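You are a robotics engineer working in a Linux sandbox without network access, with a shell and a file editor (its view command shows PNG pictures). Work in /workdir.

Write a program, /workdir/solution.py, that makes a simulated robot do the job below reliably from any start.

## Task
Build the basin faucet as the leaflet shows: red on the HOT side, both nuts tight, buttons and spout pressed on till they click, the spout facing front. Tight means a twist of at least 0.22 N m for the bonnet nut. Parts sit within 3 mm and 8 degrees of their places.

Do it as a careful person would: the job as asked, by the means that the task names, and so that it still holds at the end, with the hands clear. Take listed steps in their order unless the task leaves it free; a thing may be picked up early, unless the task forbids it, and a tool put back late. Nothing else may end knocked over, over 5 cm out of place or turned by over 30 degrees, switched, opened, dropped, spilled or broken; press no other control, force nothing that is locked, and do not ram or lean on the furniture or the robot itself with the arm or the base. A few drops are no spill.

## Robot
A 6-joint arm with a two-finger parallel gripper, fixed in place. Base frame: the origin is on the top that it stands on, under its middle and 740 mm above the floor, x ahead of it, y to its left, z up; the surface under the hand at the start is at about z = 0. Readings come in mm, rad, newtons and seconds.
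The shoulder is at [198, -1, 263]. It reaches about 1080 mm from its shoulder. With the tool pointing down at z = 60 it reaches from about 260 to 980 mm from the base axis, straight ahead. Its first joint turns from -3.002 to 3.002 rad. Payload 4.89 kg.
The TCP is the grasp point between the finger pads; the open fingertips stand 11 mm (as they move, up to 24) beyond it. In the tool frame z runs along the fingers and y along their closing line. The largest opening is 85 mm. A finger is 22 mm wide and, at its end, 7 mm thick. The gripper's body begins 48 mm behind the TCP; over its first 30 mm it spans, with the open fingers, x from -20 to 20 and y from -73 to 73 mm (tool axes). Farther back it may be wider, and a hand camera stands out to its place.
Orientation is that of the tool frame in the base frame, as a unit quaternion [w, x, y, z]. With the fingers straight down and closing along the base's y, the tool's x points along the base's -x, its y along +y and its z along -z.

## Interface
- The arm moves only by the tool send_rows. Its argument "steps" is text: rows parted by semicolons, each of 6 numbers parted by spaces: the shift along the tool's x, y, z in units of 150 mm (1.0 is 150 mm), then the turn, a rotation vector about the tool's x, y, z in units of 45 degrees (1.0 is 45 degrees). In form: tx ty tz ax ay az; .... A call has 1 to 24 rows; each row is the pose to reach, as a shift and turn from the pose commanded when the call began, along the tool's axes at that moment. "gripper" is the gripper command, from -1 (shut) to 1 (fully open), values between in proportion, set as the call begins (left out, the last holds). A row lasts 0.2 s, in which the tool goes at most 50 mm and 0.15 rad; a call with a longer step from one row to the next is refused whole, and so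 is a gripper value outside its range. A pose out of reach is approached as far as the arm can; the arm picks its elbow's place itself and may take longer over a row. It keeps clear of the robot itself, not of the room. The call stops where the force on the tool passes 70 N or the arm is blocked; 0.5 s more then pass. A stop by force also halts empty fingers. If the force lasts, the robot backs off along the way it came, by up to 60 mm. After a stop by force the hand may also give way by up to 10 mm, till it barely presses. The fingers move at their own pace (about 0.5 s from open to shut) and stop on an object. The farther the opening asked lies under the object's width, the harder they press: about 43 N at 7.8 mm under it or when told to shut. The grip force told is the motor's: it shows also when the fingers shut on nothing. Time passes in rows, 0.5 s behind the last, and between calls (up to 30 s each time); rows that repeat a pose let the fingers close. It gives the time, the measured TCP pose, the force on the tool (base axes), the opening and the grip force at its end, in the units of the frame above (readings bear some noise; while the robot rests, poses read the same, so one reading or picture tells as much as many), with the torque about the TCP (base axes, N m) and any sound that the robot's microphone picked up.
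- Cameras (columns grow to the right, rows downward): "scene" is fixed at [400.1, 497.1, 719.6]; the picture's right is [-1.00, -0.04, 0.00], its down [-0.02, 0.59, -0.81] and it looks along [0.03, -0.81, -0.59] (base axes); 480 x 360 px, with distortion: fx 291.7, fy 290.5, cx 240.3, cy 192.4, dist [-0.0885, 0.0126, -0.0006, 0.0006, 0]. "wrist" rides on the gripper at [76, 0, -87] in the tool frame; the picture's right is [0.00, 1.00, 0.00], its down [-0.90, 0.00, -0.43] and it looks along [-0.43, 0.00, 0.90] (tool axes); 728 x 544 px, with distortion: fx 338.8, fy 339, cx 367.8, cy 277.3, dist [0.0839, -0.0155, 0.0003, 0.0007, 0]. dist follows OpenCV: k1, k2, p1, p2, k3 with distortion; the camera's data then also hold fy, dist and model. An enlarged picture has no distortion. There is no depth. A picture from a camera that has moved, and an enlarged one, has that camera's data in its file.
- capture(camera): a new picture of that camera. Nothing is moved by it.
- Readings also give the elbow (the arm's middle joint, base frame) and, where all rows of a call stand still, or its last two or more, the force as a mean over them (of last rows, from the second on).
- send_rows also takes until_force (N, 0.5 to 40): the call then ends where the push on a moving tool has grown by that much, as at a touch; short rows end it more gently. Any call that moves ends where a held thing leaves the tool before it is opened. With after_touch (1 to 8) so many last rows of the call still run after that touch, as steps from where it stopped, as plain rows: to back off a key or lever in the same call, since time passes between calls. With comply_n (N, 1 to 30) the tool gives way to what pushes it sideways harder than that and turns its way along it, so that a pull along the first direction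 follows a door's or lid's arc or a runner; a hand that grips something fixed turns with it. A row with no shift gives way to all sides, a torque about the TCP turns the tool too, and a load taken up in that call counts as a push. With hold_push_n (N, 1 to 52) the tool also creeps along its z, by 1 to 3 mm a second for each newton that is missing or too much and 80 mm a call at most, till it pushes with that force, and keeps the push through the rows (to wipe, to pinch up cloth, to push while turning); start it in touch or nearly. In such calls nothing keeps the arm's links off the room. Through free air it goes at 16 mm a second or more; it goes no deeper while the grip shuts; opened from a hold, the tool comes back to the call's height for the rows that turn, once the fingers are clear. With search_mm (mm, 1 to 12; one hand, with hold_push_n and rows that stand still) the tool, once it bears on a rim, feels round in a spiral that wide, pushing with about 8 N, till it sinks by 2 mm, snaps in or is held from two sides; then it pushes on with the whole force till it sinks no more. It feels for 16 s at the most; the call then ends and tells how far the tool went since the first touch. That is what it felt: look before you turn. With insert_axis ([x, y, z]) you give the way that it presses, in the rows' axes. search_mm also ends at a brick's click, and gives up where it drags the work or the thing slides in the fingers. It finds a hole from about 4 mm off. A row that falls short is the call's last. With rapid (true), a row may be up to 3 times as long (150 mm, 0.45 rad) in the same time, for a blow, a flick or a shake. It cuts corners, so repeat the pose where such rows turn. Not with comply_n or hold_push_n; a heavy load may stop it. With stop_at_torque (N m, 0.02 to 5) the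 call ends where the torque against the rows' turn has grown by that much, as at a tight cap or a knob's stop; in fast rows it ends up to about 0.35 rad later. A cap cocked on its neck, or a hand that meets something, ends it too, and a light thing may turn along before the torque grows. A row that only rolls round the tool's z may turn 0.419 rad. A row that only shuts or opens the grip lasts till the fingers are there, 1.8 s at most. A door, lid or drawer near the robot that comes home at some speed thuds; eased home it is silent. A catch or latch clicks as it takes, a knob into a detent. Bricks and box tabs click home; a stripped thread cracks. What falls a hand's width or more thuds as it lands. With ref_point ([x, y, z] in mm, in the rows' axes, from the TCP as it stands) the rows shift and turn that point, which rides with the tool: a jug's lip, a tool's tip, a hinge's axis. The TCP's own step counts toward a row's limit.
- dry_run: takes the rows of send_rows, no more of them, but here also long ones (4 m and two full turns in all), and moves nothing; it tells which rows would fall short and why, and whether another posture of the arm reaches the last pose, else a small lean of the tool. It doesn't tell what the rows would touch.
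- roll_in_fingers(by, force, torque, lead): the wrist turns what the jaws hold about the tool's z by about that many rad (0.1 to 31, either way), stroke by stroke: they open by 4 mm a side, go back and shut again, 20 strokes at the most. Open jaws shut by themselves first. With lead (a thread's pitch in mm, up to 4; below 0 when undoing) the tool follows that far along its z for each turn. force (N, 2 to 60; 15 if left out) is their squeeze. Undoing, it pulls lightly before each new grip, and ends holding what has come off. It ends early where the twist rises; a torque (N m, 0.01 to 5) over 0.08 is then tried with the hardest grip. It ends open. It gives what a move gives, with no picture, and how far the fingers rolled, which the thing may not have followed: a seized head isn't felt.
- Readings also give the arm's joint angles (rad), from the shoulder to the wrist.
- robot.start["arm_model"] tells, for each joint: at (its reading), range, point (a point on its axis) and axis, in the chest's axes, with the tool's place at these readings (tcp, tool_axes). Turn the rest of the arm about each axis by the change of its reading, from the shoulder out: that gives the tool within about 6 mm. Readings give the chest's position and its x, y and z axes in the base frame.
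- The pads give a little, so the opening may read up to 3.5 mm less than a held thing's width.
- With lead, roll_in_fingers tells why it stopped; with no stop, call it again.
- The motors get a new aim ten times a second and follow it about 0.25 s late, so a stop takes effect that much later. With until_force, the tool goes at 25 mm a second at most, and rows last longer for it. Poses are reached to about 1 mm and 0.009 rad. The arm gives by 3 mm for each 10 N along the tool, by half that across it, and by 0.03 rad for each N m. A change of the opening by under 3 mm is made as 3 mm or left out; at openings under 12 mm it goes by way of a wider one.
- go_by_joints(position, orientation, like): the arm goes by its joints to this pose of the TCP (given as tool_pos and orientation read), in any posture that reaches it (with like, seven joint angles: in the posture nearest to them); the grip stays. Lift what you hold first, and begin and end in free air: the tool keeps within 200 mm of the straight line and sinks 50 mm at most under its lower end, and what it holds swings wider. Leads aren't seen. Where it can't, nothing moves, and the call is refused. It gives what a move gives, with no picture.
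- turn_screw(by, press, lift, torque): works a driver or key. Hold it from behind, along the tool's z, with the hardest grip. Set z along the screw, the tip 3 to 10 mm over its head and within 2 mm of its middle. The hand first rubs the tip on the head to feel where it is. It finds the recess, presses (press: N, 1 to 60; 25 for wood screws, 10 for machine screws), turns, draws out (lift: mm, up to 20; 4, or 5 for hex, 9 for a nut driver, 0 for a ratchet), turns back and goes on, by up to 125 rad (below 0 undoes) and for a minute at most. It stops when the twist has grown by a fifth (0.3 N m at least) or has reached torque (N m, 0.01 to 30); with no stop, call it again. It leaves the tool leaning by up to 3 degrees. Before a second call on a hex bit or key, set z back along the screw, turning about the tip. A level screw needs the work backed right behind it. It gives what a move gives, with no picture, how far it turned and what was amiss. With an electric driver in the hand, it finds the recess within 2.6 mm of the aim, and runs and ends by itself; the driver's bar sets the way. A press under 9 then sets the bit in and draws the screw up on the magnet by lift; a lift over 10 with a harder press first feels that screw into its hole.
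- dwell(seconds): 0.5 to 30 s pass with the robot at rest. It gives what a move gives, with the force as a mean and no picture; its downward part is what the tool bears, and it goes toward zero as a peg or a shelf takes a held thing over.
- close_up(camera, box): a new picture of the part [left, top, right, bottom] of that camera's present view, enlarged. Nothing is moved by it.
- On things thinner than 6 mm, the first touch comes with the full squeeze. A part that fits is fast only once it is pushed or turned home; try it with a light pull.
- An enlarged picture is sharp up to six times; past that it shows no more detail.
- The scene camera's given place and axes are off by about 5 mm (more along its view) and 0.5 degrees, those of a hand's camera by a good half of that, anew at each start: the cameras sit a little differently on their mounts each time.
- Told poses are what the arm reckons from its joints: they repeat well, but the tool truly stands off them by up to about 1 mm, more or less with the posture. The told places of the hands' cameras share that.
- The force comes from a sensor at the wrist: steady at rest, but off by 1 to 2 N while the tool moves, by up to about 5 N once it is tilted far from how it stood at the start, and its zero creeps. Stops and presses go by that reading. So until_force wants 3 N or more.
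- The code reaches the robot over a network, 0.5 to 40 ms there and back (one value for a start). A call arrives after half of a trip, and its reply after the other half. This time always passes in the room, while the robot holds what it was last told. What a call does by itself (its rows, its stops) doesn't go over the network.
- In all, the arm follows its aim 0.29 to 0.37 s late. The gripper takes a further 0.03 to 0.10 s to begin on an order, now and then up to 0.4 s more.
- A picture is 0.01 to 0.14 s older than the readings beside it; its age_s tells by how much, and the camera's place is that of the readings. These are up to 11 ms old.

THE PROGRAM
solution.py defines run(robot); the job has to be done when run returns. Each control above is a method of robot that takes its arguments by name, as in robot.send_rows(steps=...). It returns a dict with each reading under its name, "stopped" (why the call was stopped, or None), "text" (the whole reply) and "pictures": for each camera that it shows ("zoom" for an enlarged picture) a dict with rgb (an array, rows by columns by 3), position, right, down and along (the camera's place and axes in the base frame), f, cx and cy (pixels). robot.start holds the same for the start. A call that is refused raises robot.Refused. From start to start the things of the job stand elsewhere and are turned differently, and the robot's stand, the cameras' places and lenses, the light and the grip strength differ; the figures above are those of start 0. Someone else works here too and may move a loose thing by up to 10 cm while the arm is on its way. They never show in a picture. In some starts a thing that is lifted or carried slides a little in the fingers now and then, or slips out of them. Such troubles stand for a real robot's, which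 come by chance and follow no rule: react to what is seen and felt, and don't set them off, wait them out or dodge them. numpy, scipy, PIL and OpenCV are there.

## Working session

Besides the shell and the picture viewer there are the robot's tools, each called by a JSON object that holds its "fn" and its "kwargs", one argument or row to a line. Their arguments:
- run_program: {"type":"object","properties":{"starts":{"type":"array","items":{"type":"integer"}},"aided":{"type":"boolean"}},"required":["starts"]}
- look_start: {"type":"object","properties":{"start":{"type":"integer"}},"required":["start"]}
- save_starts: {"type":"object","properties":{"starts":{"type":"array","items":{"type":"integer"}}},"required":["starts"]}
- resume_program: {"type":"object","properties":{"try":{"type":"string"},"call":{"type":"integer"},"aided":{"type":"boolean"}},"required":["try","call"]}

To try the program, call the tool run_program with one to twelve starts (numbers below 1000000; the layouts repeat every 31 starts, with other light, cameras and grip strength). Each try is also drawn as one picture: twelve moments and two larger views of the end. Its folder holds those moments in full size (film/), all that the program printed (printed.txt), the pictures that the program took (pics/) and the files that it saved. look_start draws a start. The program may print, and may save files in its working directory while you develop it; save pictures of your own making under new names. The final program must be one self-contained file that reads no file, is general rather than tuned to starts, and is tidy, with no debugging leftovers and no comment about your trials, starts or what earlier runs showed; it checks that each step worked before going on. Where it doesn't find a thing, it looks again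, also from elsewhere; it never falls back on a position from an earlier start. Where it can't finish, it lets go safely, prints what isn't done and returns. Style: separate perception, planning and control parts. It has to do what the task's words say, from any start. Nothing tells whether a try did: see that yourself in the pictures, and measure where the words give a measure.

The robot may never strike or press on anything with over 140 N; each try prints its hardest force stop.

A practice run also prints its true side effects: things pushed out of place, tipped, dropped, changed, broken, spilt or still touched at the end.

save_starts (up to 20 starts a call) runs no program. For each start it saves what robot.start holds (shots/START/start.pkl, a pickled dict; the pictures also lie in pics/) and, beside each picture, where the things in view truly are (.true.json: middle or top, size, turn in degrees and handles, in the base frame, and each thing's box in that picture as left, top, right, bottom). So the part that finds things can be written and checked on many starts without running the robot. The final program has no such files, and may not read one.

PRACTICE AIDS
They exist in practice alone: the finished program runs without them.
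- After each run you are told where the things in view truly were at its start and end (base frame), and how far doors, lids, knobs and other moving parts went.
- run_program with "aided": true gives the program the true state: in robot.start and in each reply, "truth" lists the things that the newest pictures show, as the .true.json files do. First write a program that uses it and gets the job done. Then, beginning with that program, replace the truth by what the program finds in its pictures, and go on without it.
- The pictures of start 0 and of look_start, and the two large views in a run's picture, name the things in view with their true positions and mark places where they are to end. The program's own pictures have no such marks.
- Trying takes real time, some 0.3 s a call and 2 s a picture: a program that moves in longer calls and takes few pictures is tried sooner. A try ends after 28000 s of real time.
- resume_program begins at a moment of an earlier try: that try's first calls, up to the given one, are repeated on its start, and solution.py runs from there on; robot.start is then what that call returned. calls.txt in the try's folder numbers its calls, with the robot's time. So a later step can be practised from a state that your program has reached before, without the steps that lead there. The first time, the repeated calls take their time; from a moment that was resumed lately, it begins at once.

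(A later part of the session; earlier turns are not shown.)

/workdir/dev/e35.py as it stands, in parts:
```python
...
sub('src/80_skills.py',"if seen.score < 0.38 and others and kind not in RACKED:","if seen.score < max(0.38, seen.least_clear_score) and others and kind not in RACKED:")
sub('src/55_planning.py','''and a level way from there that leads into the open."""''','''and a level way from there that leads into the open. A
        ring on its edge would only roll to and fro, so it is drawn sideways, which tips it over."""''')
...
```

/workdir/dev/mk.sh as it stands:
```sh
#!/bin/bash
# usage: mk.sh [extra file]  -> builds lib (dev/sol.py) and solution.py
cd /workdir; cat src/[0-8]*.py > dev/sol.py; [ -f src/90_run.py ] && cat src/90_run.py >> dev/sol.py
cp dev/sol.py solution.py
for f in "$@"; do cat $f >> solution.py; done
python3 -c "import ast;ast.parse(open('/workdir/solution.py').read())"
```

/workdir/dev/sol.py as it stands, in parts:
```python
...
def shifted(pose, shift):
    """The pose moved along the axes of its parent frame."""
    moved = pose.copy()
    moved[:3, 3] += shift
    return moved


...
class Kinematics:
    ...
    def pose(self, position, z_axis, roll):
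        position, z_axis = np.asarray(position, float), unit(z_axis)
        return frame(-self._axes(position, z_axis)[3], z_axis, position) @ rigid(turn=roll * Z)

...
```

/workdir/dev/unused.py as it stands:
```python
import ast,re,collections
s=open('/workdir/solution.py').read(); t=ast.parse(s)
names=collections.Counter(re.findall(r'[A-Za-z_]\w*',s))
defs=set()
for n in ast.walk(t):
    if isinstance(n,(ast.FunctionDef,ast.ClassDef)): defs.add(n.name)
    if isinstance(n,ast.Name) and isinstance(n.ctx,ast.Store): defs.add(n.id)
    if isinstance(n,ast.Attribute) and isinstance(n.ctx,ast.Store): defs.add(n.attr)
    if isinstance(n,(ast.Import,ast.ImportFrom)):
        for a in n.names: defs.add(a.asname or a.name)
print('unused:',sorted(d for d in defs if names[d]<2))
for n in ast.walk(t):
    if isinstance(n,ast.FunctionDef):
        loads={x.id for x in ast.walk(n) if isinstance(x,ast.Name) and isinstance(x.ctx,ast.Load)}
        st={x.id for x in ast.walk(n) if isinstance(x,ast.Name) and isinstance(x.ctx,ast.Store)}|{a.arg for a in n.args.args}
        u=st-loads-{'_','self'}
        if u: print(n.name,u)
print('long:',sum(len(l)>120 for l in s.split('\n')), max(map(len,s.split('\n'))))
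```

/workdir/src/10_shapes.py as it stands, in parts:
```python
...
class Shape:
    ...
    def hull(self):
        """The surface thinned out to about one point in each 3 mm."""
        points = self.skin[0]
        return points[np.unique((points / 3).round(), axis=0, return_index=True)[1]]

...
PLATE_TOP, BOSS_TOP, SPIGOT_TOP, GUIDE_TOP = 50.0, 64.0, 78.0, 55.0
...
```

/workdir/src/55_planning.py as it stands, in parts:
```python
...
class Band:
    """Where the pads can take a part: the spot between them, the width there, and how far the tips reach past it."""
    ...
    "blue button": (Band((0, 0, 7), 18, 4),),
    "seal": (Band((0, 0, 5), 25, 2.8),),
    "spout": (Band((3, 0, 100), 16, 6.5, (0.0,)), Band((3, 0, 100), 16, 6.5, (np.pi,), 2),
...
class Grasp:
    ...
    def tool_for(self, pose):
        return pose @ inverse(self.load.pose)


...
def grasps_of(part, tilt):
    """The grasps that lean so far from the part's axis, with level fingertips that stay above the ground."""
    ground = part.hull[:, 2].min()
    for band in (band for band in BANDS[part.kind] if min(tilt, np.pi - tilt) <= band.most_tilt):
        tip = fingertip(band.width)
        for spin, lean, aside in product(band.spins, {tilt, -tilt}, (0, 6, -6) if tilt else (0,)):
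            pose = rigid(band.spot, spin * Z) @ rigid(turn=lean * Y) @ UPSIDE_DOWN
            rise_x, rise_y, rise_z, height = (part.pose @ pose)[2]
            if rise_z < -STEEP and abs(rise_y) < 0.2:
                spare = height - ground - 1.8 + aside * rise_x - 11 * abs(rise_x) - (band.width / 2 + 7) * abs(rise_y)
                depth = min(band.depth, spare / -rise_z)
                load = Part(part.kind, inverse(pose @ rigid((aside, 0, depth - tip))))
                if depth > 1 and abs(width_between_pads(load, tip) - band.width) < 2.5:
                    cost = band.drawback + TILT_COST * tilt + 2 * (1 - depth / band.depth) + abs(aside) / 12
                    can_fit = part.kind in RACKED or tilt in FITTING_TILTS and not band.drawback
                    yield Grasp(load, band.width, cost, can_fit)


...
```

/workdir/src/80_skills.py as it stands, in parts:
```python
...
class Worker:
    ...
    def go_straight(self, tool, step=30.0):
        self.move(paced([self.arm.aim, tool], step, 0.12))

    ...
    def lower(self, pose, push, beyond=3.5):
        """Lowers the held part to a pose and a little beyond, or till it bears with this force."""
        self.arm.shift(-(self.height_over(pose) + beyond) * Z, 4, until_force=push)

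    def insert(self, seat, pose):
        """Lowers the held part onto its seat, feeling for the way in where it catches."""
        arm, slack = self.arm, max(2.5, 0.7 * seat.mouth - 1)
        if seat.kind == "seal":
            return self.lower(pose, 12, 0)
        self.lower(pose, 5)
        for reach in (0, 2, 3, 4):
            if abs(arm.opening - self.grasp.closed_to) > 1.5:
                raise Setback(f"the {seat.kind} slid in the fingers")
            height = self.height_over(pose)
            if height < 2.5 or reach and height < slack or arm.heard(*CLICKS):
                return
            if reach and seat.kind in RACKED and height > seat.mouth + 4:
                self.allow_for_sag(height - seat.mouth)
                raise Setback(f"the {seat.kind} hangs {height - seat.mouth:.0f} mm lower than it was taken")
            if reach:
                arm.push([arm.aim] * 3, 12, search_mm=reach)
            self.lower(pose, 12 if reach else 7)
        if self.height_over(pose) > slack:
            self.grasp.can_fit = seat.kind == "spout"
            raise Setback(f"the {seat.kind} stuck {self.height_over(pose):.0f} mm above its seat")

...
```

```bash
cd /workdir; grep -n "SPIGOT_TOP" src/*.py; cat dev/x_seal.py; cat dev/dbg.py | head -80; cat src/45_bench.py
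```

```text
src/10_shapes.py:218:PLATE_TOP, BOSS_TOP, SPIGOT_TOP, GUIDE_TOP = 50.0, 64.0, 78.0, 55.0
src/10_shapes.py:228:    Turned((0, 40, "brass"), (7.5, 40), (7.5, SPIGOT_TOP - 1.2), (6.3, SPIGOT_TOP), (0, SPIGOT_TOP),
src/80_skills.py:407:        tool = self.reach_down(carry(self.bench.body, (*SPIGOT_AT, SPIGOT_TOP + 2)), 0, 25)

import random as _rnd
SP=Shape(Turned((0,62,"brass"),(7.5,62),(7.5,SPIGOT_TOP-1.2),(6.3,SPIGOT_TOP),(0,SPIGOT_TOP)),spacing=0.7)
_X={'v':None,'probe':True}
_pin=Arm.pinch
def _pinch(self,opening):
    if _X['probe']:
        _X['probe']=False; a=self.aim; z0=self.pose[2,3]
        self.line(shifted(a,-8*Z),1,until_force=4); self.rows([self.aim]*2)
        _p('MEAS table: planned z',round(z0,1),'tips above table when shut',round(z0-(self.pose[2,3])-(fingertip(23)-fingertip(self.opening)),1),'F',self.force[2])
        self.line(a,2)
    return _pin(self,opening)
Arm.pinch=_pinch
def _state(w):
    w.camera.wide()
    t=[t for t in _S['truth'] if 'seal' in t['name']]
    if not t: return 'hidden'
    c=_b(t[0]['centre']); d=np.hypot(c[0],c[1]+6)
    return 'HOME' if d<2.5 and c[2]<57.5 else f"on(z{c[2]:.0f},d{d:.0f},t{t[0]['tilt']})" if d<6.5 else f"OFF(z{c[2]:.0f},d{d:.0f})"
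def _insert(self,seat,pose):
    arm=self.arm; (var,dx,dy)=_X['v']
    off=dx*arm.aim[:3,0]+dy*arm.aim[:3,1]; off[2]=0
    top=shifted(pose,(SPIGOT_TOP-pose[2,3])*Z+off)
    self.go_straight(self.grasp.tool_for(shifted(top,8*Z)),10)
    err=(self.held().pose[:3,3]-top[:3,3])@arm.aim[:3,:3]
    _X['err']=f"w{arm.opening} err{err[0]:+.1f},{err[1]:+.1f}"
    if var=='A': self.lower(pose,12,0)
    else:
        self.lower(top,5,{'B':0.5,'C':2.5}[var])
        arm.grip(28)
Worker.insert=_insert
def _run(robot):
    R=_rnd.Random(int(abs(robot.start['tool_pos'][0])*10)+SEED)
    w=Worker(robot); w.find_bench(); w.survey(); seat=LEAFLET_STEPS[10]
    w.bench.fitted+=[Part(s.kind,s.poses(w.bench.body)[0]) for s in LEAFLET_STEPS[:10]]
    part=None; bad=0
    for i in range(N):
        _X['v']=(VARS[i%len(VARS)],R.choice(DX),R.choice(DY))
        try:
            if bad: w.recover()
            if part is not None:
                w.take(part,seat); w.grasp.can_fit=False; w.set_down(w.bring(seat))
            part=None; w.failed_grasps=0
            w.put_on(seat,None); out=[_state(w)]
            for remedy in (w.rub_seal_on,partial(w.push_seal_down,seat))*2:
                if out[-1].startswith('on'): remedy(); w.arm.grip(43); out.append(_state(w))
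            _p('MEAS',*_X['v'],_X['err'],*out)
            if out[-1].startswith('OFF'): w.recover()
            else: part=Part('seal',seat.poses(w.bench.body)[0])
        except Setback as e:
            _p('MEAS setback',e); bad+=1; w.recover()
            part=w.inspect(seat,30) if w.grasp is None else None
            if bad>3 or w.searches>0: break


# ---------------- development trace ----------------
import pickle as _pk, time as _time, traceback as _tb
np.set_printoptions(suppress=True, linewidth=220, precision=2)
_LOG=[]; _F=open('trace.txt','w'); _S={'t':0,'n':0,'w':None,'truth':[]}
def _p(*a): print(f"[{_S['n']} {_S['t']:.0f}s]",*a,file=_F,flush=True)
def _b(p):
    w=_S['w']
    return (carry(inverse(w.bench.body),p) if w and w.bench else np.array(p)).round(1)
def _d(x):
    if isinstance(x,Part): return f"{x.kind}@{_b(x.pose[:3,3])} lean{np.degrees(x.lean):.1f} q{x.score:.2f}"
    if isinstance(x,Grasp): return f"Grasp(c{x.cost:.1f} o{x.opening:.0f} w{x.width} fit{int(x.can_fit)} tilt{np.degrees(np.pi-x.load.lean):.0f} {x.load.pose[:3,3]})"
    if isinstance(x,Placing): return f"Placing(c{x.cost:.1f} o{x.opening:.0f} seat{int(x.on_seat)} {_b(x.pose[:3,3])})"
    if isinstance(x,Seat): return x.name
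    if isinstance(x,(list,tuple)): return '['+', '.join(map(_d,x[:3]))+']'
    if isinstance(x,(float,np.floating)): return f"{x:.2f}"
    if isinstance(x,np.ndarray): return str(x.round(2)) if x.size<7 else ''
    return '' if isinstance(x,(View,Worker,Planner,Bench,Shape)) else str(x)
def _wrap(owner,name,args=True,keep=False):
    f=owner[name] if isinstance(owner,dict) else getattr(owner,name)
    def g(*a,**k):
        t=_time.process_time(); r=f(*a,**k); t=_time.process_time()-t
        _p(name,' '.join(s for s in map(_d,a) if s) if args else '','->',_d(r),f'({t:.1f}s)' if t>1.5 else '')
        return r
    if isinstance(owner,dict): owner[name]=g
    else: setattr(owner,name,g)
for _n in ('pinpoint','fit_freely','fit_in_hand','fit_slipped','part_on_axis','part_on_rack','reading_offset'): _wrap(globals(),_n,False)
_wrap(Planner,'grasps'); _wrap(Planner,'stroke'); _wrap(Worker,'bring'); _wrap(Worker,'check_load'); _wrap(Worker,'rub_seal_on'); _wrap(Worker,'square_up'); _wrap(Worker,'skew'); _wrap(Worker,'set_down'); _wrap(Worker,'pull_tight'); _wrap(Worker,'search'); _wrap(Worker,'build_in'); _wrap(Worker,'inspect'); _wrap(Arm,'pinch'); _wrap(Worker,'push_seal_down'); _wrap(Worker,'drag_clear'); _wrap(Planner,'drag'); _wrap(globals(),'fit_propped',False)
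_up=Bench.update
def _update(self,view,middle,radius):
    _up(self,view,middle,radius); _p('bench',', '.join(f"{p.kind[:7]}{_b(p.middle)[:2].round().astype(int)}{p.score:.2f}"+(f" L{np.degrees(p.lean):.0f}" if p.lean>0.1 else '') for p in self.loose if np.linalg.norm((p.middle-middle)[:2])<radius))
Bench.update=_update
_ut=Bench.update_tops
def _updt(self,view,kind,m):
    _ut(self,view,kind,m); _p('tops',_d(self.candidates(kind)))
Bench.update_tops=_updt
_ac=adjust_camera
def adjust_camera(v,b):
    r=_ac(v,b); _p('calib',round(r[0],3),r[1][:3,3],turn_of(r[1])*1000,r[2][:3,3],turn_of(r[2])*1000); return r
_si=Setback.__init__
def _sinit(self,*a): _si(self,*a); _p('SETBACK',*a)
Setback.__init__=_sinit
_wi=Worker.__init__
def _winit(self,r): _S['w']=self; _wi(self,r)
Worker.__init__=_winit
class _Robot:
    def __init__(s,r): s.r=r; s.start=r.start; s.Refused=r.Refused
    def __getattr__(s,name):
        f=getattr(s.r,name)
        def g(**k):
            r=f(**k); _S['n']+=1; _S['t']=r.get('time',_S['t']); w=_S['w']
            if r.get('truth'): _S['truth']=r['truth']
            if name in('capture','close_up'):
                pic=r['pictures']['wrist' if name=='capture' else 'zoom']
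                _LOG.append(dict(n=_S['n'],pic={k:v for k,v in pic.items() if k!='rgb'},jpg=cv2.imencode('.png',pic['rgb'])[1],tool=w.arm.pose,opening=w.arm.opening,mount=w.camera.mount,table=w.camera.table_colour,truth=r.get('truth'),load=w.grasp and (w.grasp.load.kind,w.grasp.load.pose),
                    bench=w.bench and dict(body=w.bench.body,rack=w.bench.rack,leaflet=w.bench.leaflet,loose=[(p.kind,p.pose,p.score) for p in w.bench.loose],fitted=[(p.kind,p.pose) for p in w.bench.fitted])))
                if w.bench and r.get('truth'):
                    near=[t for t in r['truth'] if np.hypot(*(np.array(t['centre'])-w.arm.pose[:3,3])[:2])<25]
                    if near: _p('   truth',[(t['name'][-6:],tuple(_b(t['centre'])[:2].tolist()),t['foot_top_z'][0],t['tilt'],t['yaw']) for t in near[-3:]])
                    odd=[t for t in r['truth'] if name=='capture' and t['tilt']>5 and t['name']!='leaflet']
                    if odd: _p('   odd',[(t['name'][-6:],tuple(_b(t['centre'])[:2].tolist()),t['foot_top_z'],t['tilt'],t['yaw']) for t in odd])
            elif name=='dry_run':
                if r.get('would fall short'): _p('  dry',r['would fall short'][-140:])
            else:
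                o={a:b for a,b in k.items() if a not in('steps','insert_axis')}
                extra=[l for l in r['text'].split('\n') if l.split(':')[0] not in ('time','tool_pos','orientation','wrist_force','moment','width','gripper_force','joint angles','elbow','chest position','chest axes','mean force',"joints allow a turn about the tool's z of")]
                extra=' | '.join(extra).replace("the force on the tool changed by as much as was asked; the commanded pose now lies on the row's line, as far along as the tool got",'touch')
                n=k.get('steps','').count(';')+1
                if extra or set(o)-{'gripper'} or n<=2:
                    _p('  ',name[:4],n,{a:round(b,2) for a,b in o.items()} or '',_b(np.array(r['tool_pos'])+w.arm.offset),'j6',r['joint angles'][6],'F',r['wrist_force'],'Mz',r['moment'][2],'w',r['width'],'g',r['gripper_force'],extra[:260])
            return r
        return g
_run=run
def run(robot):
    try: _run(_Robot(robot))
    except Exception: _p(_tb.format_exc()); print(_tb.format_exc()[-500:])
    finally: _pk.dump(_LOG,open('log.pkl','wb')); _F.close()
# =====================================================================================================================
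# Perception: what stands where
# =====================================================================================================================

WOOD_BLOCK = ((-105, -50, 0), (105, 50, 28))
BODY_BLOCKS = (WOOD_BLOCK, ((-80, -27, 28), (80, 27, PLATE_TOP)), ((-126, -14, 0), (126, 14, 8)),
               ((-5, 13, PLATE_TOP), (5, 23, GUIDE_TOP)))
RACK_BLOCK = ((-105, -27.5, 0), (105, 27.5, RACK_TOP))
ROBOT_PLATE, ROBOT_PEDESTAL = ((-150, -217, 67), (153, 147, 94)), ((-110, -110, 0), (110, 110, 67))
POST_AT, POST_RADIUS = np.array([-96.0, -174.0]), 48.0  # the post that stands on the robot's plate
TABLE = np.array([(-640, -330, 0), (640, 455, 0)])  # in the body's frame; a wall rises from its back edge
SHELF_FRONT, SHELF_HEIGHT = 270.0, 725.0


def block_skin(block, spacing):
    """Points on the top and the sides of a block."""
    low, high = np.array(block, float)
    points = lattice(*(np.linspace(a, b, int((b - a) / spacing) + 2) for a, b in zip(low, high)))
    return points[(points[:, :2] == low[:2]).any(1) | (points == high).any(1)]


def leaflet_skin():
    face = on_leaflet(np.linspace(-LEAFLET_HALF, LEAFLET_HALF, 36), np.linspace(0, 1, 25))
    back = face * [1, 1 - LEAFLET_DEPTH / LEAFLET_LEAN, 1] + LEAFLET_DEPTH * Y
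    return np.vstack([face, back])


def depth_under_plate(part):
    """How far a part stands in under the overhang of the robot's plate, counted from a finger's width before it."""
    (low, high), place = np.array(ROBOT_PLATE)[:, :2], part.middle[:2]
    return max(0.0, 22 + part.shape.radius - np.maximum(low - place, place - high).max())


class Bench:
    """The large things, the loose parts and the parts that are built in."""

    def __init__(self, body):
        self.body, self.leaflet, self.rack = body, None, None
        self.loose, self.fitted, self.passed_over = [], [], []

    def blocks(self):
        placed = [(self.body, block) for block in BODY_BLOCKS] + [(self.rack, RACK_BLOCK)]
        return [(pose, block) for pose, block in placed if pose is not None]

    def obstacles(self, without=None):
        """Points on everything that the hand must keep clear of, but for the table."""
        along, back = np.arange(*TABLE[:, 0], 25), TABLE[1, 1]
        clouds = [carry(pose, block_skin(block, 6)) for pose, block in self.blocks()]
        clouds += [carry(self.body, BODY.hull), block_skin(ROBOT_PLATE, 10), block_skin(ROBOT_PEDESTAL, 15),
                   np.array([(*POST_AT, z) + POST_RADIUS * level(angle)
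                             for z in range(100, 500, 15) for angle in np.arange(0, 6.2, 0.3)]),
                   carry(self.body, lattice(along, [back], np.arange(0, SHELF_HEIGHT, 25))),
                   carry(self.body, lattice(along, np.arange(SHELF_FRONT, back, 25), [SHELF_HEIGHT]))]
        clouds += [part.hull for part in self.loose + self.fitted if part is not without]
        if self.leaflet is not None:
            clouds.append(carry(self.leaflet, leaflet_skin()))
        return np.vstack(clouds)

    def on_table(self, point):
        local = carry(inverse(self.body), point)[:2]
        return bool((local > TABLE[0, :2]).all() and (local < TABLE[1, :2]).all())

    def racked(self):
        return [part for part in self.loose if part.kind in RACKED and part.lean < 0.5]

    def missing_from_rack(self):
        return [kind for kind in RACKED if all(part.kind != kind for part in self.fitted + self.racked())]

    def without_known_parts(self, view):
        view = view.copy()
        for part in self.fitted + self.racked():
            view.speckle(part.hull, 3)
        view.speckle(carry(self.body, BODY.hull[BODY.hull[:, 2] > PLATE_TOP + 1]), 3)
        if self.leaflet is not None:
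            view.cover(carry(self.leaflet, leaflet_skin()), 4)
        return view

    def update(self, view, middle, radius):
        """Takes in what a view shows of the parts on the table round a place."""
        def inside(point):
            return (self.on_table(point) and np.linalg.norm((point - middle)[:2]) < radius
                    and angle_between(view.eye - point, Z) < 0.95)

        view = self.without_known_parts(view)
        found = [lying_chrome(view, kind, middle, radius) for kind in self.missing_from_rack()]
        found = [part for part in found if part and part.score > SURE_SCORE and self.on_table(part.middle)]
        for pose, block in self.blocks() + [(np.eye(4), ROBOT_PLATE)]:
            view.cover(carry(pose, block_skin(block, 30)), 1)
        for part in self.loose:
            part.score *= 0.9
        remaining = [part for part in self.loose if not has_gone(view, part)]
        self.loose = distinct(remaining + found + parts_in(view, SHAPES, inside))

    def update_tops(self, view, kind, middle):
        """Takes in the parts of a kind that have come to lie on the faucet's body or on the rack."""
        view = self.without_known_parts(view)
        found = [lying_chrome(view, kind, middle, 150, floor) for floor in (RACK_TOP, PLATE_TOP) if kind in RACKED]
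        self.loose += sorted((part for part in found if part and part.score > 0.5), key=by_score)[-1:]
        for pose, (low, high) in self.blocks():
            def inside(point):
                local = carry(inverse(pose), point)[:2]
                return (local > low[:2]).all() and (local < high[:2]).all()

            self.loose = distinct(self.loose + parts_in(view, [kind], inside, high[2]))

    def update_rack(self, views, middle, radius):
        """Finds the rack, and the spout and the rod as far as they stand on it."""
        rack = find_rack(views, middle, radius, self.body)
        if rack is not None:
            former, built_in = self.racked(), [part.kind for part in self.fitted]
            expected = RACKED if self.rack is None else [part.kind for part in former]
            found = [part_on_rack(views, kind, rack) for kind in RACKED if kind not in built_in]
            self.rack, self.loose = rack, [part for part in self.loose if part not in former]
            self.loose += [part for part in found if part.kind in expected or part.score > 0.4]

    def candidates(self, kind):
        """The loose parts of a kind, the surest first, but for those that are passed over for now."""
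        parts = [part for part in self.loose if part.kind == kind
                 and all(np.linalg.norm(part.middle - other.middle) > 12 for other in self.passed_over)]
        return sorted(parts, key=by_score, reverse=True)

    def fitted_at(self, part):
        """The built-in part that this one has been seen as, if any."""
        alike = (other for other in self.fitted if other.kind == part.kind)
        return next((other for other in alike if gap(other.pose, part.pose) < 10), None)

    def forget(self, part):
        self.loose = [other for other in self.loose if other is not part]
```

```bash
cd /workdir; cat > dev/e38.py <<'EOF'
def sub(path, old, new):
    s=open(path).read(); assert s.count(old)==1,(path,old,s.count(old)); open(path,'w').write(s.replace(old,new))
sub('src/80_skills.py','''        if seat.kind == "seal":
            return self.lower(pose, 12, 0)
''','''        if seat.kind == "seal":  # it can't feel its way, so it is lined up once more just over the spigot
            self.go_straight(self.grasp.tool_for(shifted(pose, (SPIGOT_TOP + 8 - pose[2, 3]) * Z)), 10)
            return self.lower(pose, 12, 0)
''')
sub('src/55_planning.py','''    ground = part.hull[:, 2].min()
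''','''    ground = part.hull[:, 2].min() if part.hull[:, 2].min() > 3 else 0.0
''')
sub('src/55_planning.py','Band((0, 0, 5), 25, 2.8)','Band((0, 0, 5), 25, 4)')
EOF
python3 dev/e38.py; grep -n '"seal"' src/10_shapes.py; ls runs | tail -5; cat /tmp/f.py; grep -h MEAS runs/074*/*/trace.txt 2>/dev/null | cut -c1-140 | head -70 || true; ls runs/ | grep 074
```

```text
251:    "seal": Shape(Turned((7.8, 1, "rubber"), (8.8, 0), (11.5, 0), (12.5, 1), (12.5, 8), (11.5, 9), (8.8, 9),
265:                 "blue button": (90, 180), "nut": (90, 180), "cover": (90, 180), "handle": (), "seal": (90,),
074_start238
074_start239
074_start241
074_start243
074_start247

SEED=1; N=9; VARS='ABC'; DX=(0,0,1,-1); DY=(1.0,-1.0,1.6,-1.6,2.2,-2.2)
074_start237
074_start238
074_start239
074_start241
074_start243
074_start247
```

```bash
cd /workdir; dev/mk.sh; python3 dev/unused.py; awk 'length>120' solution.py | wc -l; cp solution.py dev/clean_075.py; grep -n "_p(\|pickle\|open(" solution.py
```

```text
unused: []
outline {'eye'}
find {'row'}
long: 0 120
0
```

{"fn": "run_program", "kwargs": {
  "starts": [248,249,250,251,252,253,254,255,256,257,258,259]
}}

```text
start 248: the program ran to its end; ended at 795 s after 443 calls; force stops 0; side effects: none; picture: runs/075_start248/film.png
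truly, at the start (base frame, mm): valve cartridge middle [609.0, -323.0, 38.0], turned 36.0 degrees; trim cover middle [640.0, -164.0, 17.0], turned 74.0 degrees; cross handle middle [332.0, -367.0, 9.0], turned -95.0 degrees; valve cartridge middle [869.0, -200.0, 37.0], turned -72.0 degrees; trim cover middle [438.0, -461.0, 17.0], turned 66.0 degrees; cross handle middle [604.0, -389.0, 9.0], turned 7.0 degrees; spout seal middle [718.0, -347.0, 5.0], turned -136.0 degrees; lift rod middle [872.0, -306.0, 63.0], turned 155.0 degrees; bonnet nut middle [708.0, -75.0, 7.0], turned 42.0 degrees; index button middle [288.0, -469.0, 8.0], turned 112.0 degrees; bonnet nut middle [841.0, -130.0, 7.0], turned -161.0 degrees; index button middle [470.0, -374.0, 8.0], turned 136.0 degrees; swan spout middle [806.0, -321.0, 98.0], turned -25.0 degrees; leaflet middle [544.0, -608.0, 133.0], turned 179.0 degrees
truly, at the end (base frame, mm): trim cover middle [602.0, -260.0, 67.0], turned 89.0 degrees; cross handle middle [602.0, -260.0, 93.0], turned -90.0 degrees; trim cover middle [498.0, -260.0, 67.0], turned 80.0 degrees; cross handle middle [498.0, -260.0, 93.0], turned 0.0 degrees; spout seal middle [550.0, -254.0, 55.0], turned -154.0 degrees; lift rod middle [549.0, -278.0, 87.0], turned -90.0 degrees; index button middle [602.0, -260.0, 110.0], turned 155.0 degrees; index button middle [498.0, -260.0, 110.0], turned 151.0 degrees; swan spout middle [550.0, -215.0, 137.0], turned 180.0 degrees; leaflet middle [544.0, -608.0, 133.0], turned 179.0 degrees
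cover on the HOT side: the arm stopped on its way (fell short)
The faucet is built.

start 249: the program ran to its end; ended at 735 s after 414 calls; force stops 0; side effects: none; picture: runs/075_start249/film.png
truly, at the start (base frame, mm): valve cartridge middle [580.0, -123.0, 37.0], turned 59.0 degrees; trim cover middle [428.0, -368.0, 17.0], turned 88.0 degrees; cross handle middle [264.0, -181.0, 9.0], turned -160.0 degrees; valve cartridge middle [822.0, -244.0, 37.0], turned 150.0 degrees; trim cover middle [423.0, -123.0, 17.0], turned 161.0 degrees; cross handle middle [510.0, -348.0, 9.0], turned 17.0 degrees; spout seal middle [920.0, -327.0, 5.0], turned 37.0 degrees; lift rod middle [652.0, -330.0, 63.0], turned 174.0 degrees; bonnet nut middle [636.0, -64.0, 7.0], turned 99.0 degrees; bonnet nut middle [797.0, -106.0, 7.0], turned -108.0 degrees; index button middle [234.0, -251.0, 8.0], turned -43.0 degrees; swan spout middle [594.0, -366.0, 98.0], turned -6.0 degrees; valve rack middle [678.0, -333.0, 22.0], turned 174.0 degrees
truly, at the end (base frame, mm): trim cover middle [448.0, -211.0, 67.0], turned 117.0 degrees; cross handle middle [448.0, -210.0, 93.0], turned -90.0 degrees; trim cover middle [552.0, -210.0, 67.0], turned 147.0 degrees; cross handle middle [553.0, -210.0, 93.0], turned 0.0 degrees; spout seal middle [500.0, -204.0, 55.0], turned 113.0 degrees; lift rod middle [502.0, -228.0, 87.0], turned 149.0 degrees; index button middle [552.0, -210.0, 110.0], turned -167.0 degrees; index button middle [448.0, -210.0, 110.0], turned -13.0 degrees; swan spout middle [500.0, -165.0, 137.0], turned -180.0 degrees; valve rack middle [678.0, -333.0, 22.0], turned 174.0 degrees; leaflet middle [520.0, -548.0, 133.0], turned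 178.0 degrees
The faucet is built.

start 250: the program ran to its end; ended at 830 s after 469 calls; force stops 0; side effects: none; picture: runs/075_start250/film.png
truly, at the start (base frame, mm): valve cartridge middle [807.0, -462.0, 37.0], turned 107.0 degrees; trim cover middle [413.0, -365.0, 17.0], turned -43.0 degrees; cross handle middle [483.0, -117.0, 9.0], turned 107.0 degrees; valve cartridge middle [889.0, -398.0, 37.0], turned -178.0 degrees; trim cover middle [581.0, -381.0, 17.0], turned 95.0 degrees; cross handle middle [203.0, -339.0, 9.0], turned 174.0 degrees; spout seal middle [701.0, -391.0, 5.0], turned -141.0 degrees; lift rod middle [814.0, -340.0, 63.0], turned 180.0 degrees; bonnet nut middle [692.0, -139.0, 7.0], turned 178.0 degrees; index button middle [325.0, -324.0, 8.0], turned 162.0 degrees; bonnet nut middle [785.0, -265.0, 7.0], turned -166.0 degrees; index button middle [262.0, -293.0, 8.0], turned 175.0 degrees; swan spout middle [760.0, -382.0, 98.0], turned 0.0 degrees; leaflet middle [485.0, -592.0, 133.0], turned -176.0 degrees
truly, at the end (base frame, mm): trim cover middle [498.0, -260.0, 67.0], turned -42.0 degrees; cross handle middle [498.0, -260.0, 93.0], turned 90.0 degrees; trim cover middle [602.0, -260.0, 67.0], turned 81.0 degrees; cross handle middle [602.0, -260.0, 93.0], turned -90.0 degrees; spout seal middle [550.0, -254.0, 55.0], turned -135.0 degrees; lift rod middle [552.0, -278.0, 87.0], turned 121.0 degrees; index button middle [602.0, -260.0, 110.0], turned -168.0 degrees; index button middle [498.0, -260.0, 110.0], turned -155.0 degrees; swan spout middle [550.0, -215.0, 137.0], turned 179.0 degrees; leaflet middle [485.0, -592.0, 133.0], turned -176.0 degrees
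spout seal: the seal slipped out of the fingers
The faucet is built.

start 251: the program ran to its end; ended at 814 s after 479 calls; force stops 0; side effects: none; picture: runs/075_start251/film.png
truly, at the start (base frame, mm): valve cartridge middle [595.0, -137.0, 37.0], turned 138.0 degrees; trim cover middle [530.0, -130.0, 17.0], turned 30.0 degrees; cross handle middle [600.0, -398.0, 9.0], turned -136.0 degrees; valve cartridge middle [728.0, -453.0, 37.0], turned 103.0 degrees; trim cover middle [247.0, -182.0, 17.0], turned 175.0 degrees; cross handle middle [293.0, -494.0, 9.0], turned 128.0 degrees; spout seal middle [880.0, -124.0, 5.0], turned 122.0 degrees; lift rod middle [786.0, -302.0, 63.0], turned -179.0 degrees; bonnet nut middle [708.0, -199.0, 7.0], turned -150.0 degrees; index button middle [412.0, -352.0, 8.0], turned -49.0 degrees; bonnet nut middle [715.0, -107.0, 7.0], turned 158.0 degrees; index button middle [460.0, -436.0, 8.0], turned -42.0 degrees; swan spout middle [733.0, -345.0, 98.0], turned 1.0 degrees; leaflet middle [566.0, -599.0, 133.0], turned -176.0 degrees
truly, at the end (base frame, mm): trim cover middle [603.0, -261.0, 67.0], turned 15.0 degrees; cross handle middle [602.0, -261.0, 93.0], turned -90.0 degrees; trim cover middle [498.0, -260.0, 67.0], turned -171.0 degrees; cross handle middle [498.0, -260.0, 93.0], turned 180.0 degrees; spout seal middle [550.0, -254.0, 55.0], turned 120.0 degrees; lift rod middle [552.0, -278.0, 87.0], turned 122.0 degrees; index button middle [602.0, -261.0, 110.0], turned -37.0 degrees; index button middle [498.0, -260.0, 110.0], turned -27.0 degrees; swan spout middle [550.0, -215.0, 137.0], turned -179.0 degrees; leaflet middle [566.0, -599.0, 133.0], turned -176.0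 degrees
red button on the HOT side: the red button is no longer where it was
The faucet is built.

start 252: the program ran to its end; ended at 849 s after 435 calls; force stops 0; side effects: none; picture: runs/075_start252/film.png
truly, at the start (base frame, mm): valve cartridge middle [601.0, -350.0, 37.0], turned 47.0 degrees; trim cover middle [513.0, -423.0, 17.0], turned 150.0 degrees; cross handle middle [398.0, -419.0, 9.0], turned 87.0 degrees; valve cartridge middle [603.0, -106.0, 37.0], turned -141.0 degrees; trim cover middle [469.0, -334.0, 17.0], turned 37.0 degrees; cross handle middle [195.0, -240.0, 9.0], turned -84.0 degrees; spout seal middle [847.0, -213.0, 5.0], turned -27.0 degrees; lift rod middle [781.0, -336.0, 63.0], turned 179.0 degrees; bonnet nut middle [760.0, -219.0, 7.0], turned 28.0 degrees; index button middle [208.0, -442.0, 8.0], turned 130.0 degrees; bonnet nut middle [793.0, -103.0, 7.0], turned -2.0 degrees; index button middle [388.0, -282.0, 8.0], turned -8.0 degrees; swan spout middle [726.0, -376.0, 98.0], turned -2.0 degrees
truly, at the end (base frame, mm): trim cover middle [499.0, -260.0, 67.0], turned 150.0 degrees; cross handle middle [602.0, -261.0, 93.0], turned 90.0 degrees; trim cover middle [602.0, -261.0, 67.0], turned 68.0 degrees; cross handle middle [498.0, -260.0, 93.0], turned -89.0 degrees; lift rod middle [552.0, -278.0, 87.0], turned 166.0 degrees; index button middle [602.0, -261.0, 110.0], turned 175.0 degrees; index button middle [498.0, -260.0, 110.0], turned 7.0 degrees; swan spout middle [550.0, -215.0, 137.0], turned -180.0 degrees; leaflet middle [576.0, -596.0, 133.0], turned 178.0 degrees
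The faucet is built.

start 253: the program ran to its end; ended at 781 s after 429 calls; force stops 0; side effects: none; picture: runs/075_start253/film.png
truly, at the start (base frame, mm): valve cartridge middle [376.0, -353.0, 37.0], turned 149.0 degrees; trim cover middle [223.0, -347.0, 17.0], turned 77.0 degrees; cross handle middle [374.0, -155.0, 9.0], turned 150.0 degrees; valve cartridge middle [939.0, -183.0, 37.0], turned 109.0 degrees; trim cover middle [112.0, -462.0, 17.0], turned -9.0 degrees; cross handle middle [260.0, -566.0, 9.0], turned 80.0 degrees; lift rod middle [643.0, -357.0, 63.0], turned 169.0 degrees; bonnet nut middle [656.0, -217.0, 7.0], turned 16.0 degrees; index button middle [303.0, -301.0, 8.0], turned -175.0 degrees; bonnet nut middle [761.0, -220.0, 7.0], turned -169.0 degrees; index button middle [405.0, -435.0, 8.0], turned -26.0 degrees; swan spout middle [583.0, -389.0, 98.0], turned -11.0 degrees; leaflet middle [542.0, -589.0, 133.0], turned -178.0 degrees
truly, at the end (base frame, mm): trim cover middle [502.0, -261.0, 67.0], turned 107.0 degrees; cross handle middle [398.0, -261.0, 93.0], turned -180.0 degrees; trim cover middle [398.0, -260.0, 67.0], turned 6.0 degrees; cross handle middle [502.0, -261.0, 93.0], turned 90.0 degrees; spout seal middle [450.0, -254.0, 55.0], turned 134.0 degrees; lift rod middle [452.0, -278.0, 87.0], turned 135.0 degrees; index button middle [502.0, -260.0, 110.0], turned -160.0 degrees; index button middle [398.0, -260.0, 110.0], turned -12.0 degrees; swan spout middle [450.0, -215.0, 137.0], turned 180.0 degrees; leaflet middle [542.0, -589.0, 133.0], turned -178.0 degrees
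The faucet is built.

start 254: the program ran to its end; ended at 783 s after 435 calls; force stops 0; side effects: none; picture: runs/075_start254/film.png
truly, at the start (base frame, mm): valve cartridge middle [879.0, -313.0, 37.0], turned 8.0 degrees; trim cover middle [549.0, -356.0, 17.0], turned -63.0 degrees; cross handle middle [366.0, -309.0, 9.0], turned 147.0 degrees; valve cartridge middle [725.0, -243.0, 37.0], turned -13.0 degrees; trim cover middle [345.0, -222.0, 17.0], turned 179.0 degrees; cross handle middle [194.0, -387.0, 9.0], turned 42.0 degrees; spout seal middle [979.0, -258.0, 5.0], turned 162.0 degrees; lift rod middle [690.0, -350.0, 63.0], turned -157.0 degrees; bonnet nut middle [653.0, -155.0, 7.0], turned -155.0 degrees; index button middle [326.0, -376.0, 8.0], turned -176.0 degrees; bonnet nut middle [821.0, -237.0, 7.0], turned 100.0 degrees; index button middle [387.0, -380.0, 8.0], turned 88.0 degrees; swan spout middle [656.0, -410.0, 98.0], turned 23.0 degrees
truly, at the end (base frame, mm): trim cover middle [602.0, -261.0, 67.0], turned -63.0 degrees; cross handle middle [602.0, -260.0, 93.0], turned 180.0 degrees; trim cover middle [498.0, -261.0, 67.0], turned 179.0 degrees; cross handle middle [498.0, -260.0, 93.0], turned 91.0 degrees; spout seal middle [550.0, -254.0, 55.0], turned -176.0 degrees; lift rod middle [552.0, -278.0, 87.0], turned 149.0 degrees; index button middle [602.0, -260.0, 110.0], turned -131.0 degrees; index button middle [498.0, -260.0, 110.0], turned 102.0 degrees; swan spout middle [549.0, -215.0, 137.0], turned -179.0 degrees; valve rack middle [714.0, -340.0, 22.0], turned -157.0 degrees; leaflet middle [622.0, -598.0, 133.0], turned 177.0 degrees
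The faucet is built.

start 255: the program ran to its end; ended at 836 s after 474 calls; force stops 0; side effects: none; picture: runs/075_start255/film.png
truly, at the start (base frame, mm): valve cartridge middle [813.0, -169.0, 37.0], turned -164.0 degrees; trim cover middle [518.0, -86.0, 17.0], turned 45.0 degrees; cross handle middle [253.0, -316.0, 9.0], turned -171.0 degrees; valve cartridge middle [835.0, -439.0, 37.0], turned -3.0 degrees; trim cover middle [343.0, -266.0, 17.0], turned 129.0 degrees; cross handle middle [278.0, -141.0, 9.0], turned -83.0 degrees; spout seal middle [881.0, 14.0, 5.0], turned 174.0 degrees; lift rod middle [725.0, -292.0, 63.0], turned 156.0 degrees; bonnet nut middle [689.0, -26.0, 7.0], turned -7.0 degrees; index button middle [420.0, -276.0, 8.0], turned 106.0 degrees; bonnet nut middle [731.0, -109.0, 7.0], turned -131.0 degrees; index button middle [478.0, -250.0, 8.0], turned -161.0 degrees; swan spout middle [659.0, -308.0, 98.0], turned -24.0 degrees; valve rack middle [749.0, -302.0, 22.0], turned 156.0 degrees
truly, at the end (base frame, mm): trim cover middle [498.0, -160.0, 67.0], turned 30.0 degrees; cross handle middle [498.0, -160.0, 93.0], turned -90.0 degrees; trim cover middle [602.0, -160.0, 67.0], turned 159.0 degrees; cross handle middle [603.0, -160.0, 93.0], turned -91.0 degrees; spout seal middle [550.0, -154.0, 55.0], turned 150.0 degrees; lift rod middle [552.0, -179.0, 87.0], turned 135.0 degrees; index button middle [603.0, -160.0, 110.0], turned 151.0 degrees; index button middle [498.0, -160.0, 110.0], turned -147.0 degrees; swan spout middle [550.0, -115.0, 137.0], turned -180.0 degrees; leaflet middle [526.0, -504.0, 133.0], turned 179.0 degrees; valve rack middle [748.0, -302.0, 22.0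], turned 156.0 degrees
cover on the COLD side: the cover is no longer where it was
The faucet is built.

start 256: the program ran to its end; ended at 750 s after 413 calls; force stops 0; side effects: none; picture: runs/075_start256/film.png
truly, at the start (base frame, mm): valve cartridge middle [766.0, -272.0, 37.0], turned 109.0 degrees; trim cover middle [493.0, -368.0, 17.0], turned -147.0 degrees; cross handle middle [270.0, -317.0, 9.0], turned 70.0 degrees; valve cartridge middle [686.0, -245.0, 37.0], turned 114.0 degrees; trim cover middle [283.0, -150.0, 17.0], turned 168.0 degrees; cross handle middle [120.0, -355.0, 9.0], turned -165.0 degrees; spout seal middle [951.0, -238.0, 5.0], turned 52.0 degrees; lift rod middle [714.0, -340.0, 63.0], turned 180.0 degrees; bonnet nut middle [557.0, -96.0, 7.0], turned -153.0 degrees; index button middle [183.0, -327.0, 8.0], turned 169.0 degrees; bonnet nut middle [621.0, -113.0, 7.0], turned -159.0 degrees; index button middle [373.0, -432.0, 8.0], turned 64.0 degrees; swan spout middle [660.0, -382.0, 98.0], turned 0.0 degrees; leaflet middle [534.0, -591.0, 133.0], turned -179.0 degrees
truly, at the end (base frame, mm): trim cover middle [502.0, -260.0, 67.0], turned -147.0 degrees; cross handle middle [502.0, -260.0, 93.0], turned 90.0 degrees; trim cover middle [398.0, -260.0, 67.0], turned 165.0 degrees; cross handle middle [398.0, -260.0, 93.0], turned -90.0 degrees; lift rod middle [448.0, -278.0, 87.0], turned -31.0 degrees; index button middle [502.0, -260.0, 110.0], turned -131.0 degrees; index button middle [398.0, -260.0, 110.0], turned 79.0 degrees; swan spout middle [450.0, -215.0, 137.0], turned -180.0 degrees; leaflet middle [534.0, -591.0, 133.0], turned -179.0 degrees
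The faucet is built.

start 257: the program ran to its end; ended at 927 s after 520 calls; force stops 0; side effects: none; picture: runs/075_start257/film.png
truly, at the start (base frame, mm): valve cartridge middle [761.0, -66.0, 37.0], turned -137.0 degrees; trim cover middle [280.0, -342.0, 17.0], turned -18.0 degrees; cross handle middle [560.0, -439.0, 9.0], turned -152.0 degrees; valve cartridge middle [820.0, -133.0, 37.0], turned 100.0 degrees; trim cover middle [456.0, -368.0, 17.0], turned -22.0 degrees; cross handle middle [289.0, -451.0, 9.0], turned -175.0 degrees; spout seal middle [609.0, -130.0, 5.0], turned 43.0 degrees; lift rod middle [794.0, -372.0, 63.0], turned 163.0 degrees; bonnet nut middle [737.0, -242.0, 7.0], turned 177.0 degrees; index button middle [355.0, -273.0, 8.0], turned -98.0 degrees; bonnet nut middle [840.0, -202.0, 7.0], turned 173.0 degrees; index button middle [378.0, -416.0, 8.0], turned 158.0 degrees; swan spout middle [731.0, -396.0, 98.0], turned -17.0 degrees
truly, at the end (base frame, mm): trim cover middle [498.0, -260.0, 67.0], turned 27.0 degrees; cross handle middle [498.0, -260.0, 93.0], turned -180.0 degrees; trim cover middle [602.0, -261.0, 67.0], turned 7.0 degrees; cross handle middle [602.0, -260.0, 93.0], turned -90.0 degrees; spout seal middle [550.0, -254.0, 55.0], turned -19.0 degrees; lift rod middle [552.0, -278.0, 87.0], turned 122.0 degrees; index button middle [602.0, -260.0, 110.0], turned -68.0 degrees; index button middle [498.0, -260.0, 110.0], turned 173.0 degrees; swan spout middle [550.0, -215.0, 137.0], turned -180.0 degrees; valve rack middle [753.0, -348.0, 22.0], turned 160.0 degrees; leaflet middle [582.0, -607.0, 133.0], turned -179.0 degrees
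red cartridge on the HOT side: the arm stopped on its way (stopped in row 6: the held thing left the tool; the commanded pose is now the measured one)
The faucet is built.

start 258: the program ran to its end; ended at 947 s after 513 calls; force stops 0; side effects: none; picture: runs/075_start258/film.png
truly, at the start (base frame, mm): valve cartridge middle [871.0, -124.0, 37.0], turned 95.0 degrees; trim cover middle [507.0, -422.0, 17.0], turned 76.0 degrees; cross handle middle [116.0, -282.0, 9.0], turned -60.0 degrees; valve cartridge middle [756.0, -91.0, 37.0], turned -156.0 degrees; trim cover middle [252.0, -297.0, 17.0], turned 20.0 degrees; cross handle middle [360.0, -232.0, 9.0], turned -8.0 degrees; spout seal middle [916.0, -510.0, 5.0], turned -126.0 degrees; lift rod middle [766.0, -326.0, 63.0], turned 166.0 degrees; bonnet nut middle [655.0, -131.0, 7.0], turned -148.0 degrees; index button middle [192.0, -269.0, 8.0], turned 71.0 degrees; bonnet nut middle [832.0, -210.0, 7.0], turned 177.0 degrees; index button middle [421.0, -410.0, 8.0], turned -128.0 degrees; swan spout middle [704.0, -353.0, 98.0], turned -14.0 degrees; leaflet middle [441.0, -604.0, 133.0], turned 178.0 degrees
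truly, at the end (base frame, mm): trim cover middle [602.0, -261.0, 67.0], turned 50.0 degrees; cross handle middle [498.0, -260.0, 93.0], turned 0.0 degrees; trim cover middle [498.0, -260.0, 67.0], turned 64.0 degrees; cross handle middle [602.0, -260.0, 93.0], turned 0.0 degrees; spout seal middle [550.0, -254.0, 55.0], turned -111.0 degrees; lift rod middle [548.0, -278.0, 87.0], turned -57.0 degrees; index button middle [602.0, -260.0, 110.0], turned 118.0 degrees; index button middle [498.0, -260.0, 110.0], turned -113.0 degrees; swan spout middle [550.0, -215.0, 137.0], turned -180.0 degrees; leaflet middle [441.0, -604.0, 133.0], turned 178.0 degrees
red cartridge on the HOT side: the arm stopped on its way (stopped in row 11: the held thing left the tool; the commanded pose is now the measured one)
red cartridge on the HOT side: the arm stopped on its way (stopped in row 14: the held thing left the tool; the commanded pose is now the measured one)
The faucet is built.

start 259: the program ran to its end; ended at 747 s after 443 calls; force stops 0; side effects: none; picture: runs/075_start259/film.png
truly, at the start (base frame, mm): valve cartridge middle [886.0, -199.0, 37.0], turned -108.0 degrees; trim cover middle [638.0, -140.0, 17.0], turned 114.0 degrees; cross handle middle [489.0, -171.0, 9.0], turned 81.0 degrees; valve cartridge middle [686.0, -332.0, 37.0], turned 161.0 degrees; trim cover middle [594.0, -398.0, 17.0], turned 66.0 degrees; cross handle middle [384.0, -147.0, 9.0], turned -44.0 degrees; spout seal middle [740.0, -268.0, 5.0], turned -31.0 degrees; lift rod middle [849.0, -340.0, 63.0], turned 173.0 degrees; bonnet nut middle [724.0, -196.0, 7.0], turned 174.0 degrees; index button middle [269.0, -425.0, 8.0], turned 89.0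 degrees; bonnet nut middle [803.0, -242.0, 7.0], turned 139.0 degrees; index button middle [388.0, -433.0, 8.0], turned -46.0 degrees; swan spout middle [791.0, -374.0, 98.0], turned -7.0 degrees; leaflet middle [473.0, -611.0, 133.0], turned 180.0 degrees
truly, at the end (base frame, mm): trim cover middle [498.0, -260.0, 67.0], turned 113.0 degrees; cross handle middle [602.0, -261.0, 93.0], turned 0.0 degrees; trim cover middle [602.0, -261.0, 67.0], turned 71.0 degrees; cross handle middle [498.0, -260.0, 93.0], turned 0.0 degrees; spout seal middle [550.0, -254.0, 55.0], turned -23.0 degrees; lift rod middle [552.0, -278.0, 87.0], turned 121.0 degrees; index button middle [602.0, -260.0, 110.0], turned 134.0 degrees; index button middle [499.0, -260.0, 110.0], turned -1.0 degrees; swan spout middle [550.0, -215.0, 137.0], turned -180.0 degrees; leaflet middle [473.0, -611.0, 133.0], turned 180.0 degrees
nut on the COLD side: the arm stopped on its way (stopped in row 4: the held thing left the tool; the commanded pose is now the measured one)
The faucet is built.
```

```bash
cd /workdir; cat dev/ends.py; python3 dev/ends.py 075; ls runs/075_start248 runs/075_start248/film
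```

```text
import sys,glob,numpy as np
from PIL import Image,ImageDraw
fs=sorted(glob.glob(f'runs/{sys.argv[1]}_start*/film.png'))
W,H=400,300
M=Image.new('RGB',(4*W,H*((len(fs)+3)//4)))
for i,f in enumerate(fs):
    im=Image.open(f).convert('RGB').crop((692,600,1228,1000)).resize((W,H),Image.LANCZOS)
    ImageDraw.Draw(im).text((4,4),f.split('/')[1],fill='white')
    M.paste(im,(i%4*W,i//4*H))
M.save('v/ends.png')
runs/075_start248:
calls.txt
film
film.png
pics
printed.txt
solution.py

runs/075_start248/film:
00_0s.png
01_25s.png
02_91s.png
03_117s.png
04_151s.png
05_192s.png
06_252s.png
07_315s.png
08_392s.png
09_503s.png
10_659s.png
11_795s.png
```

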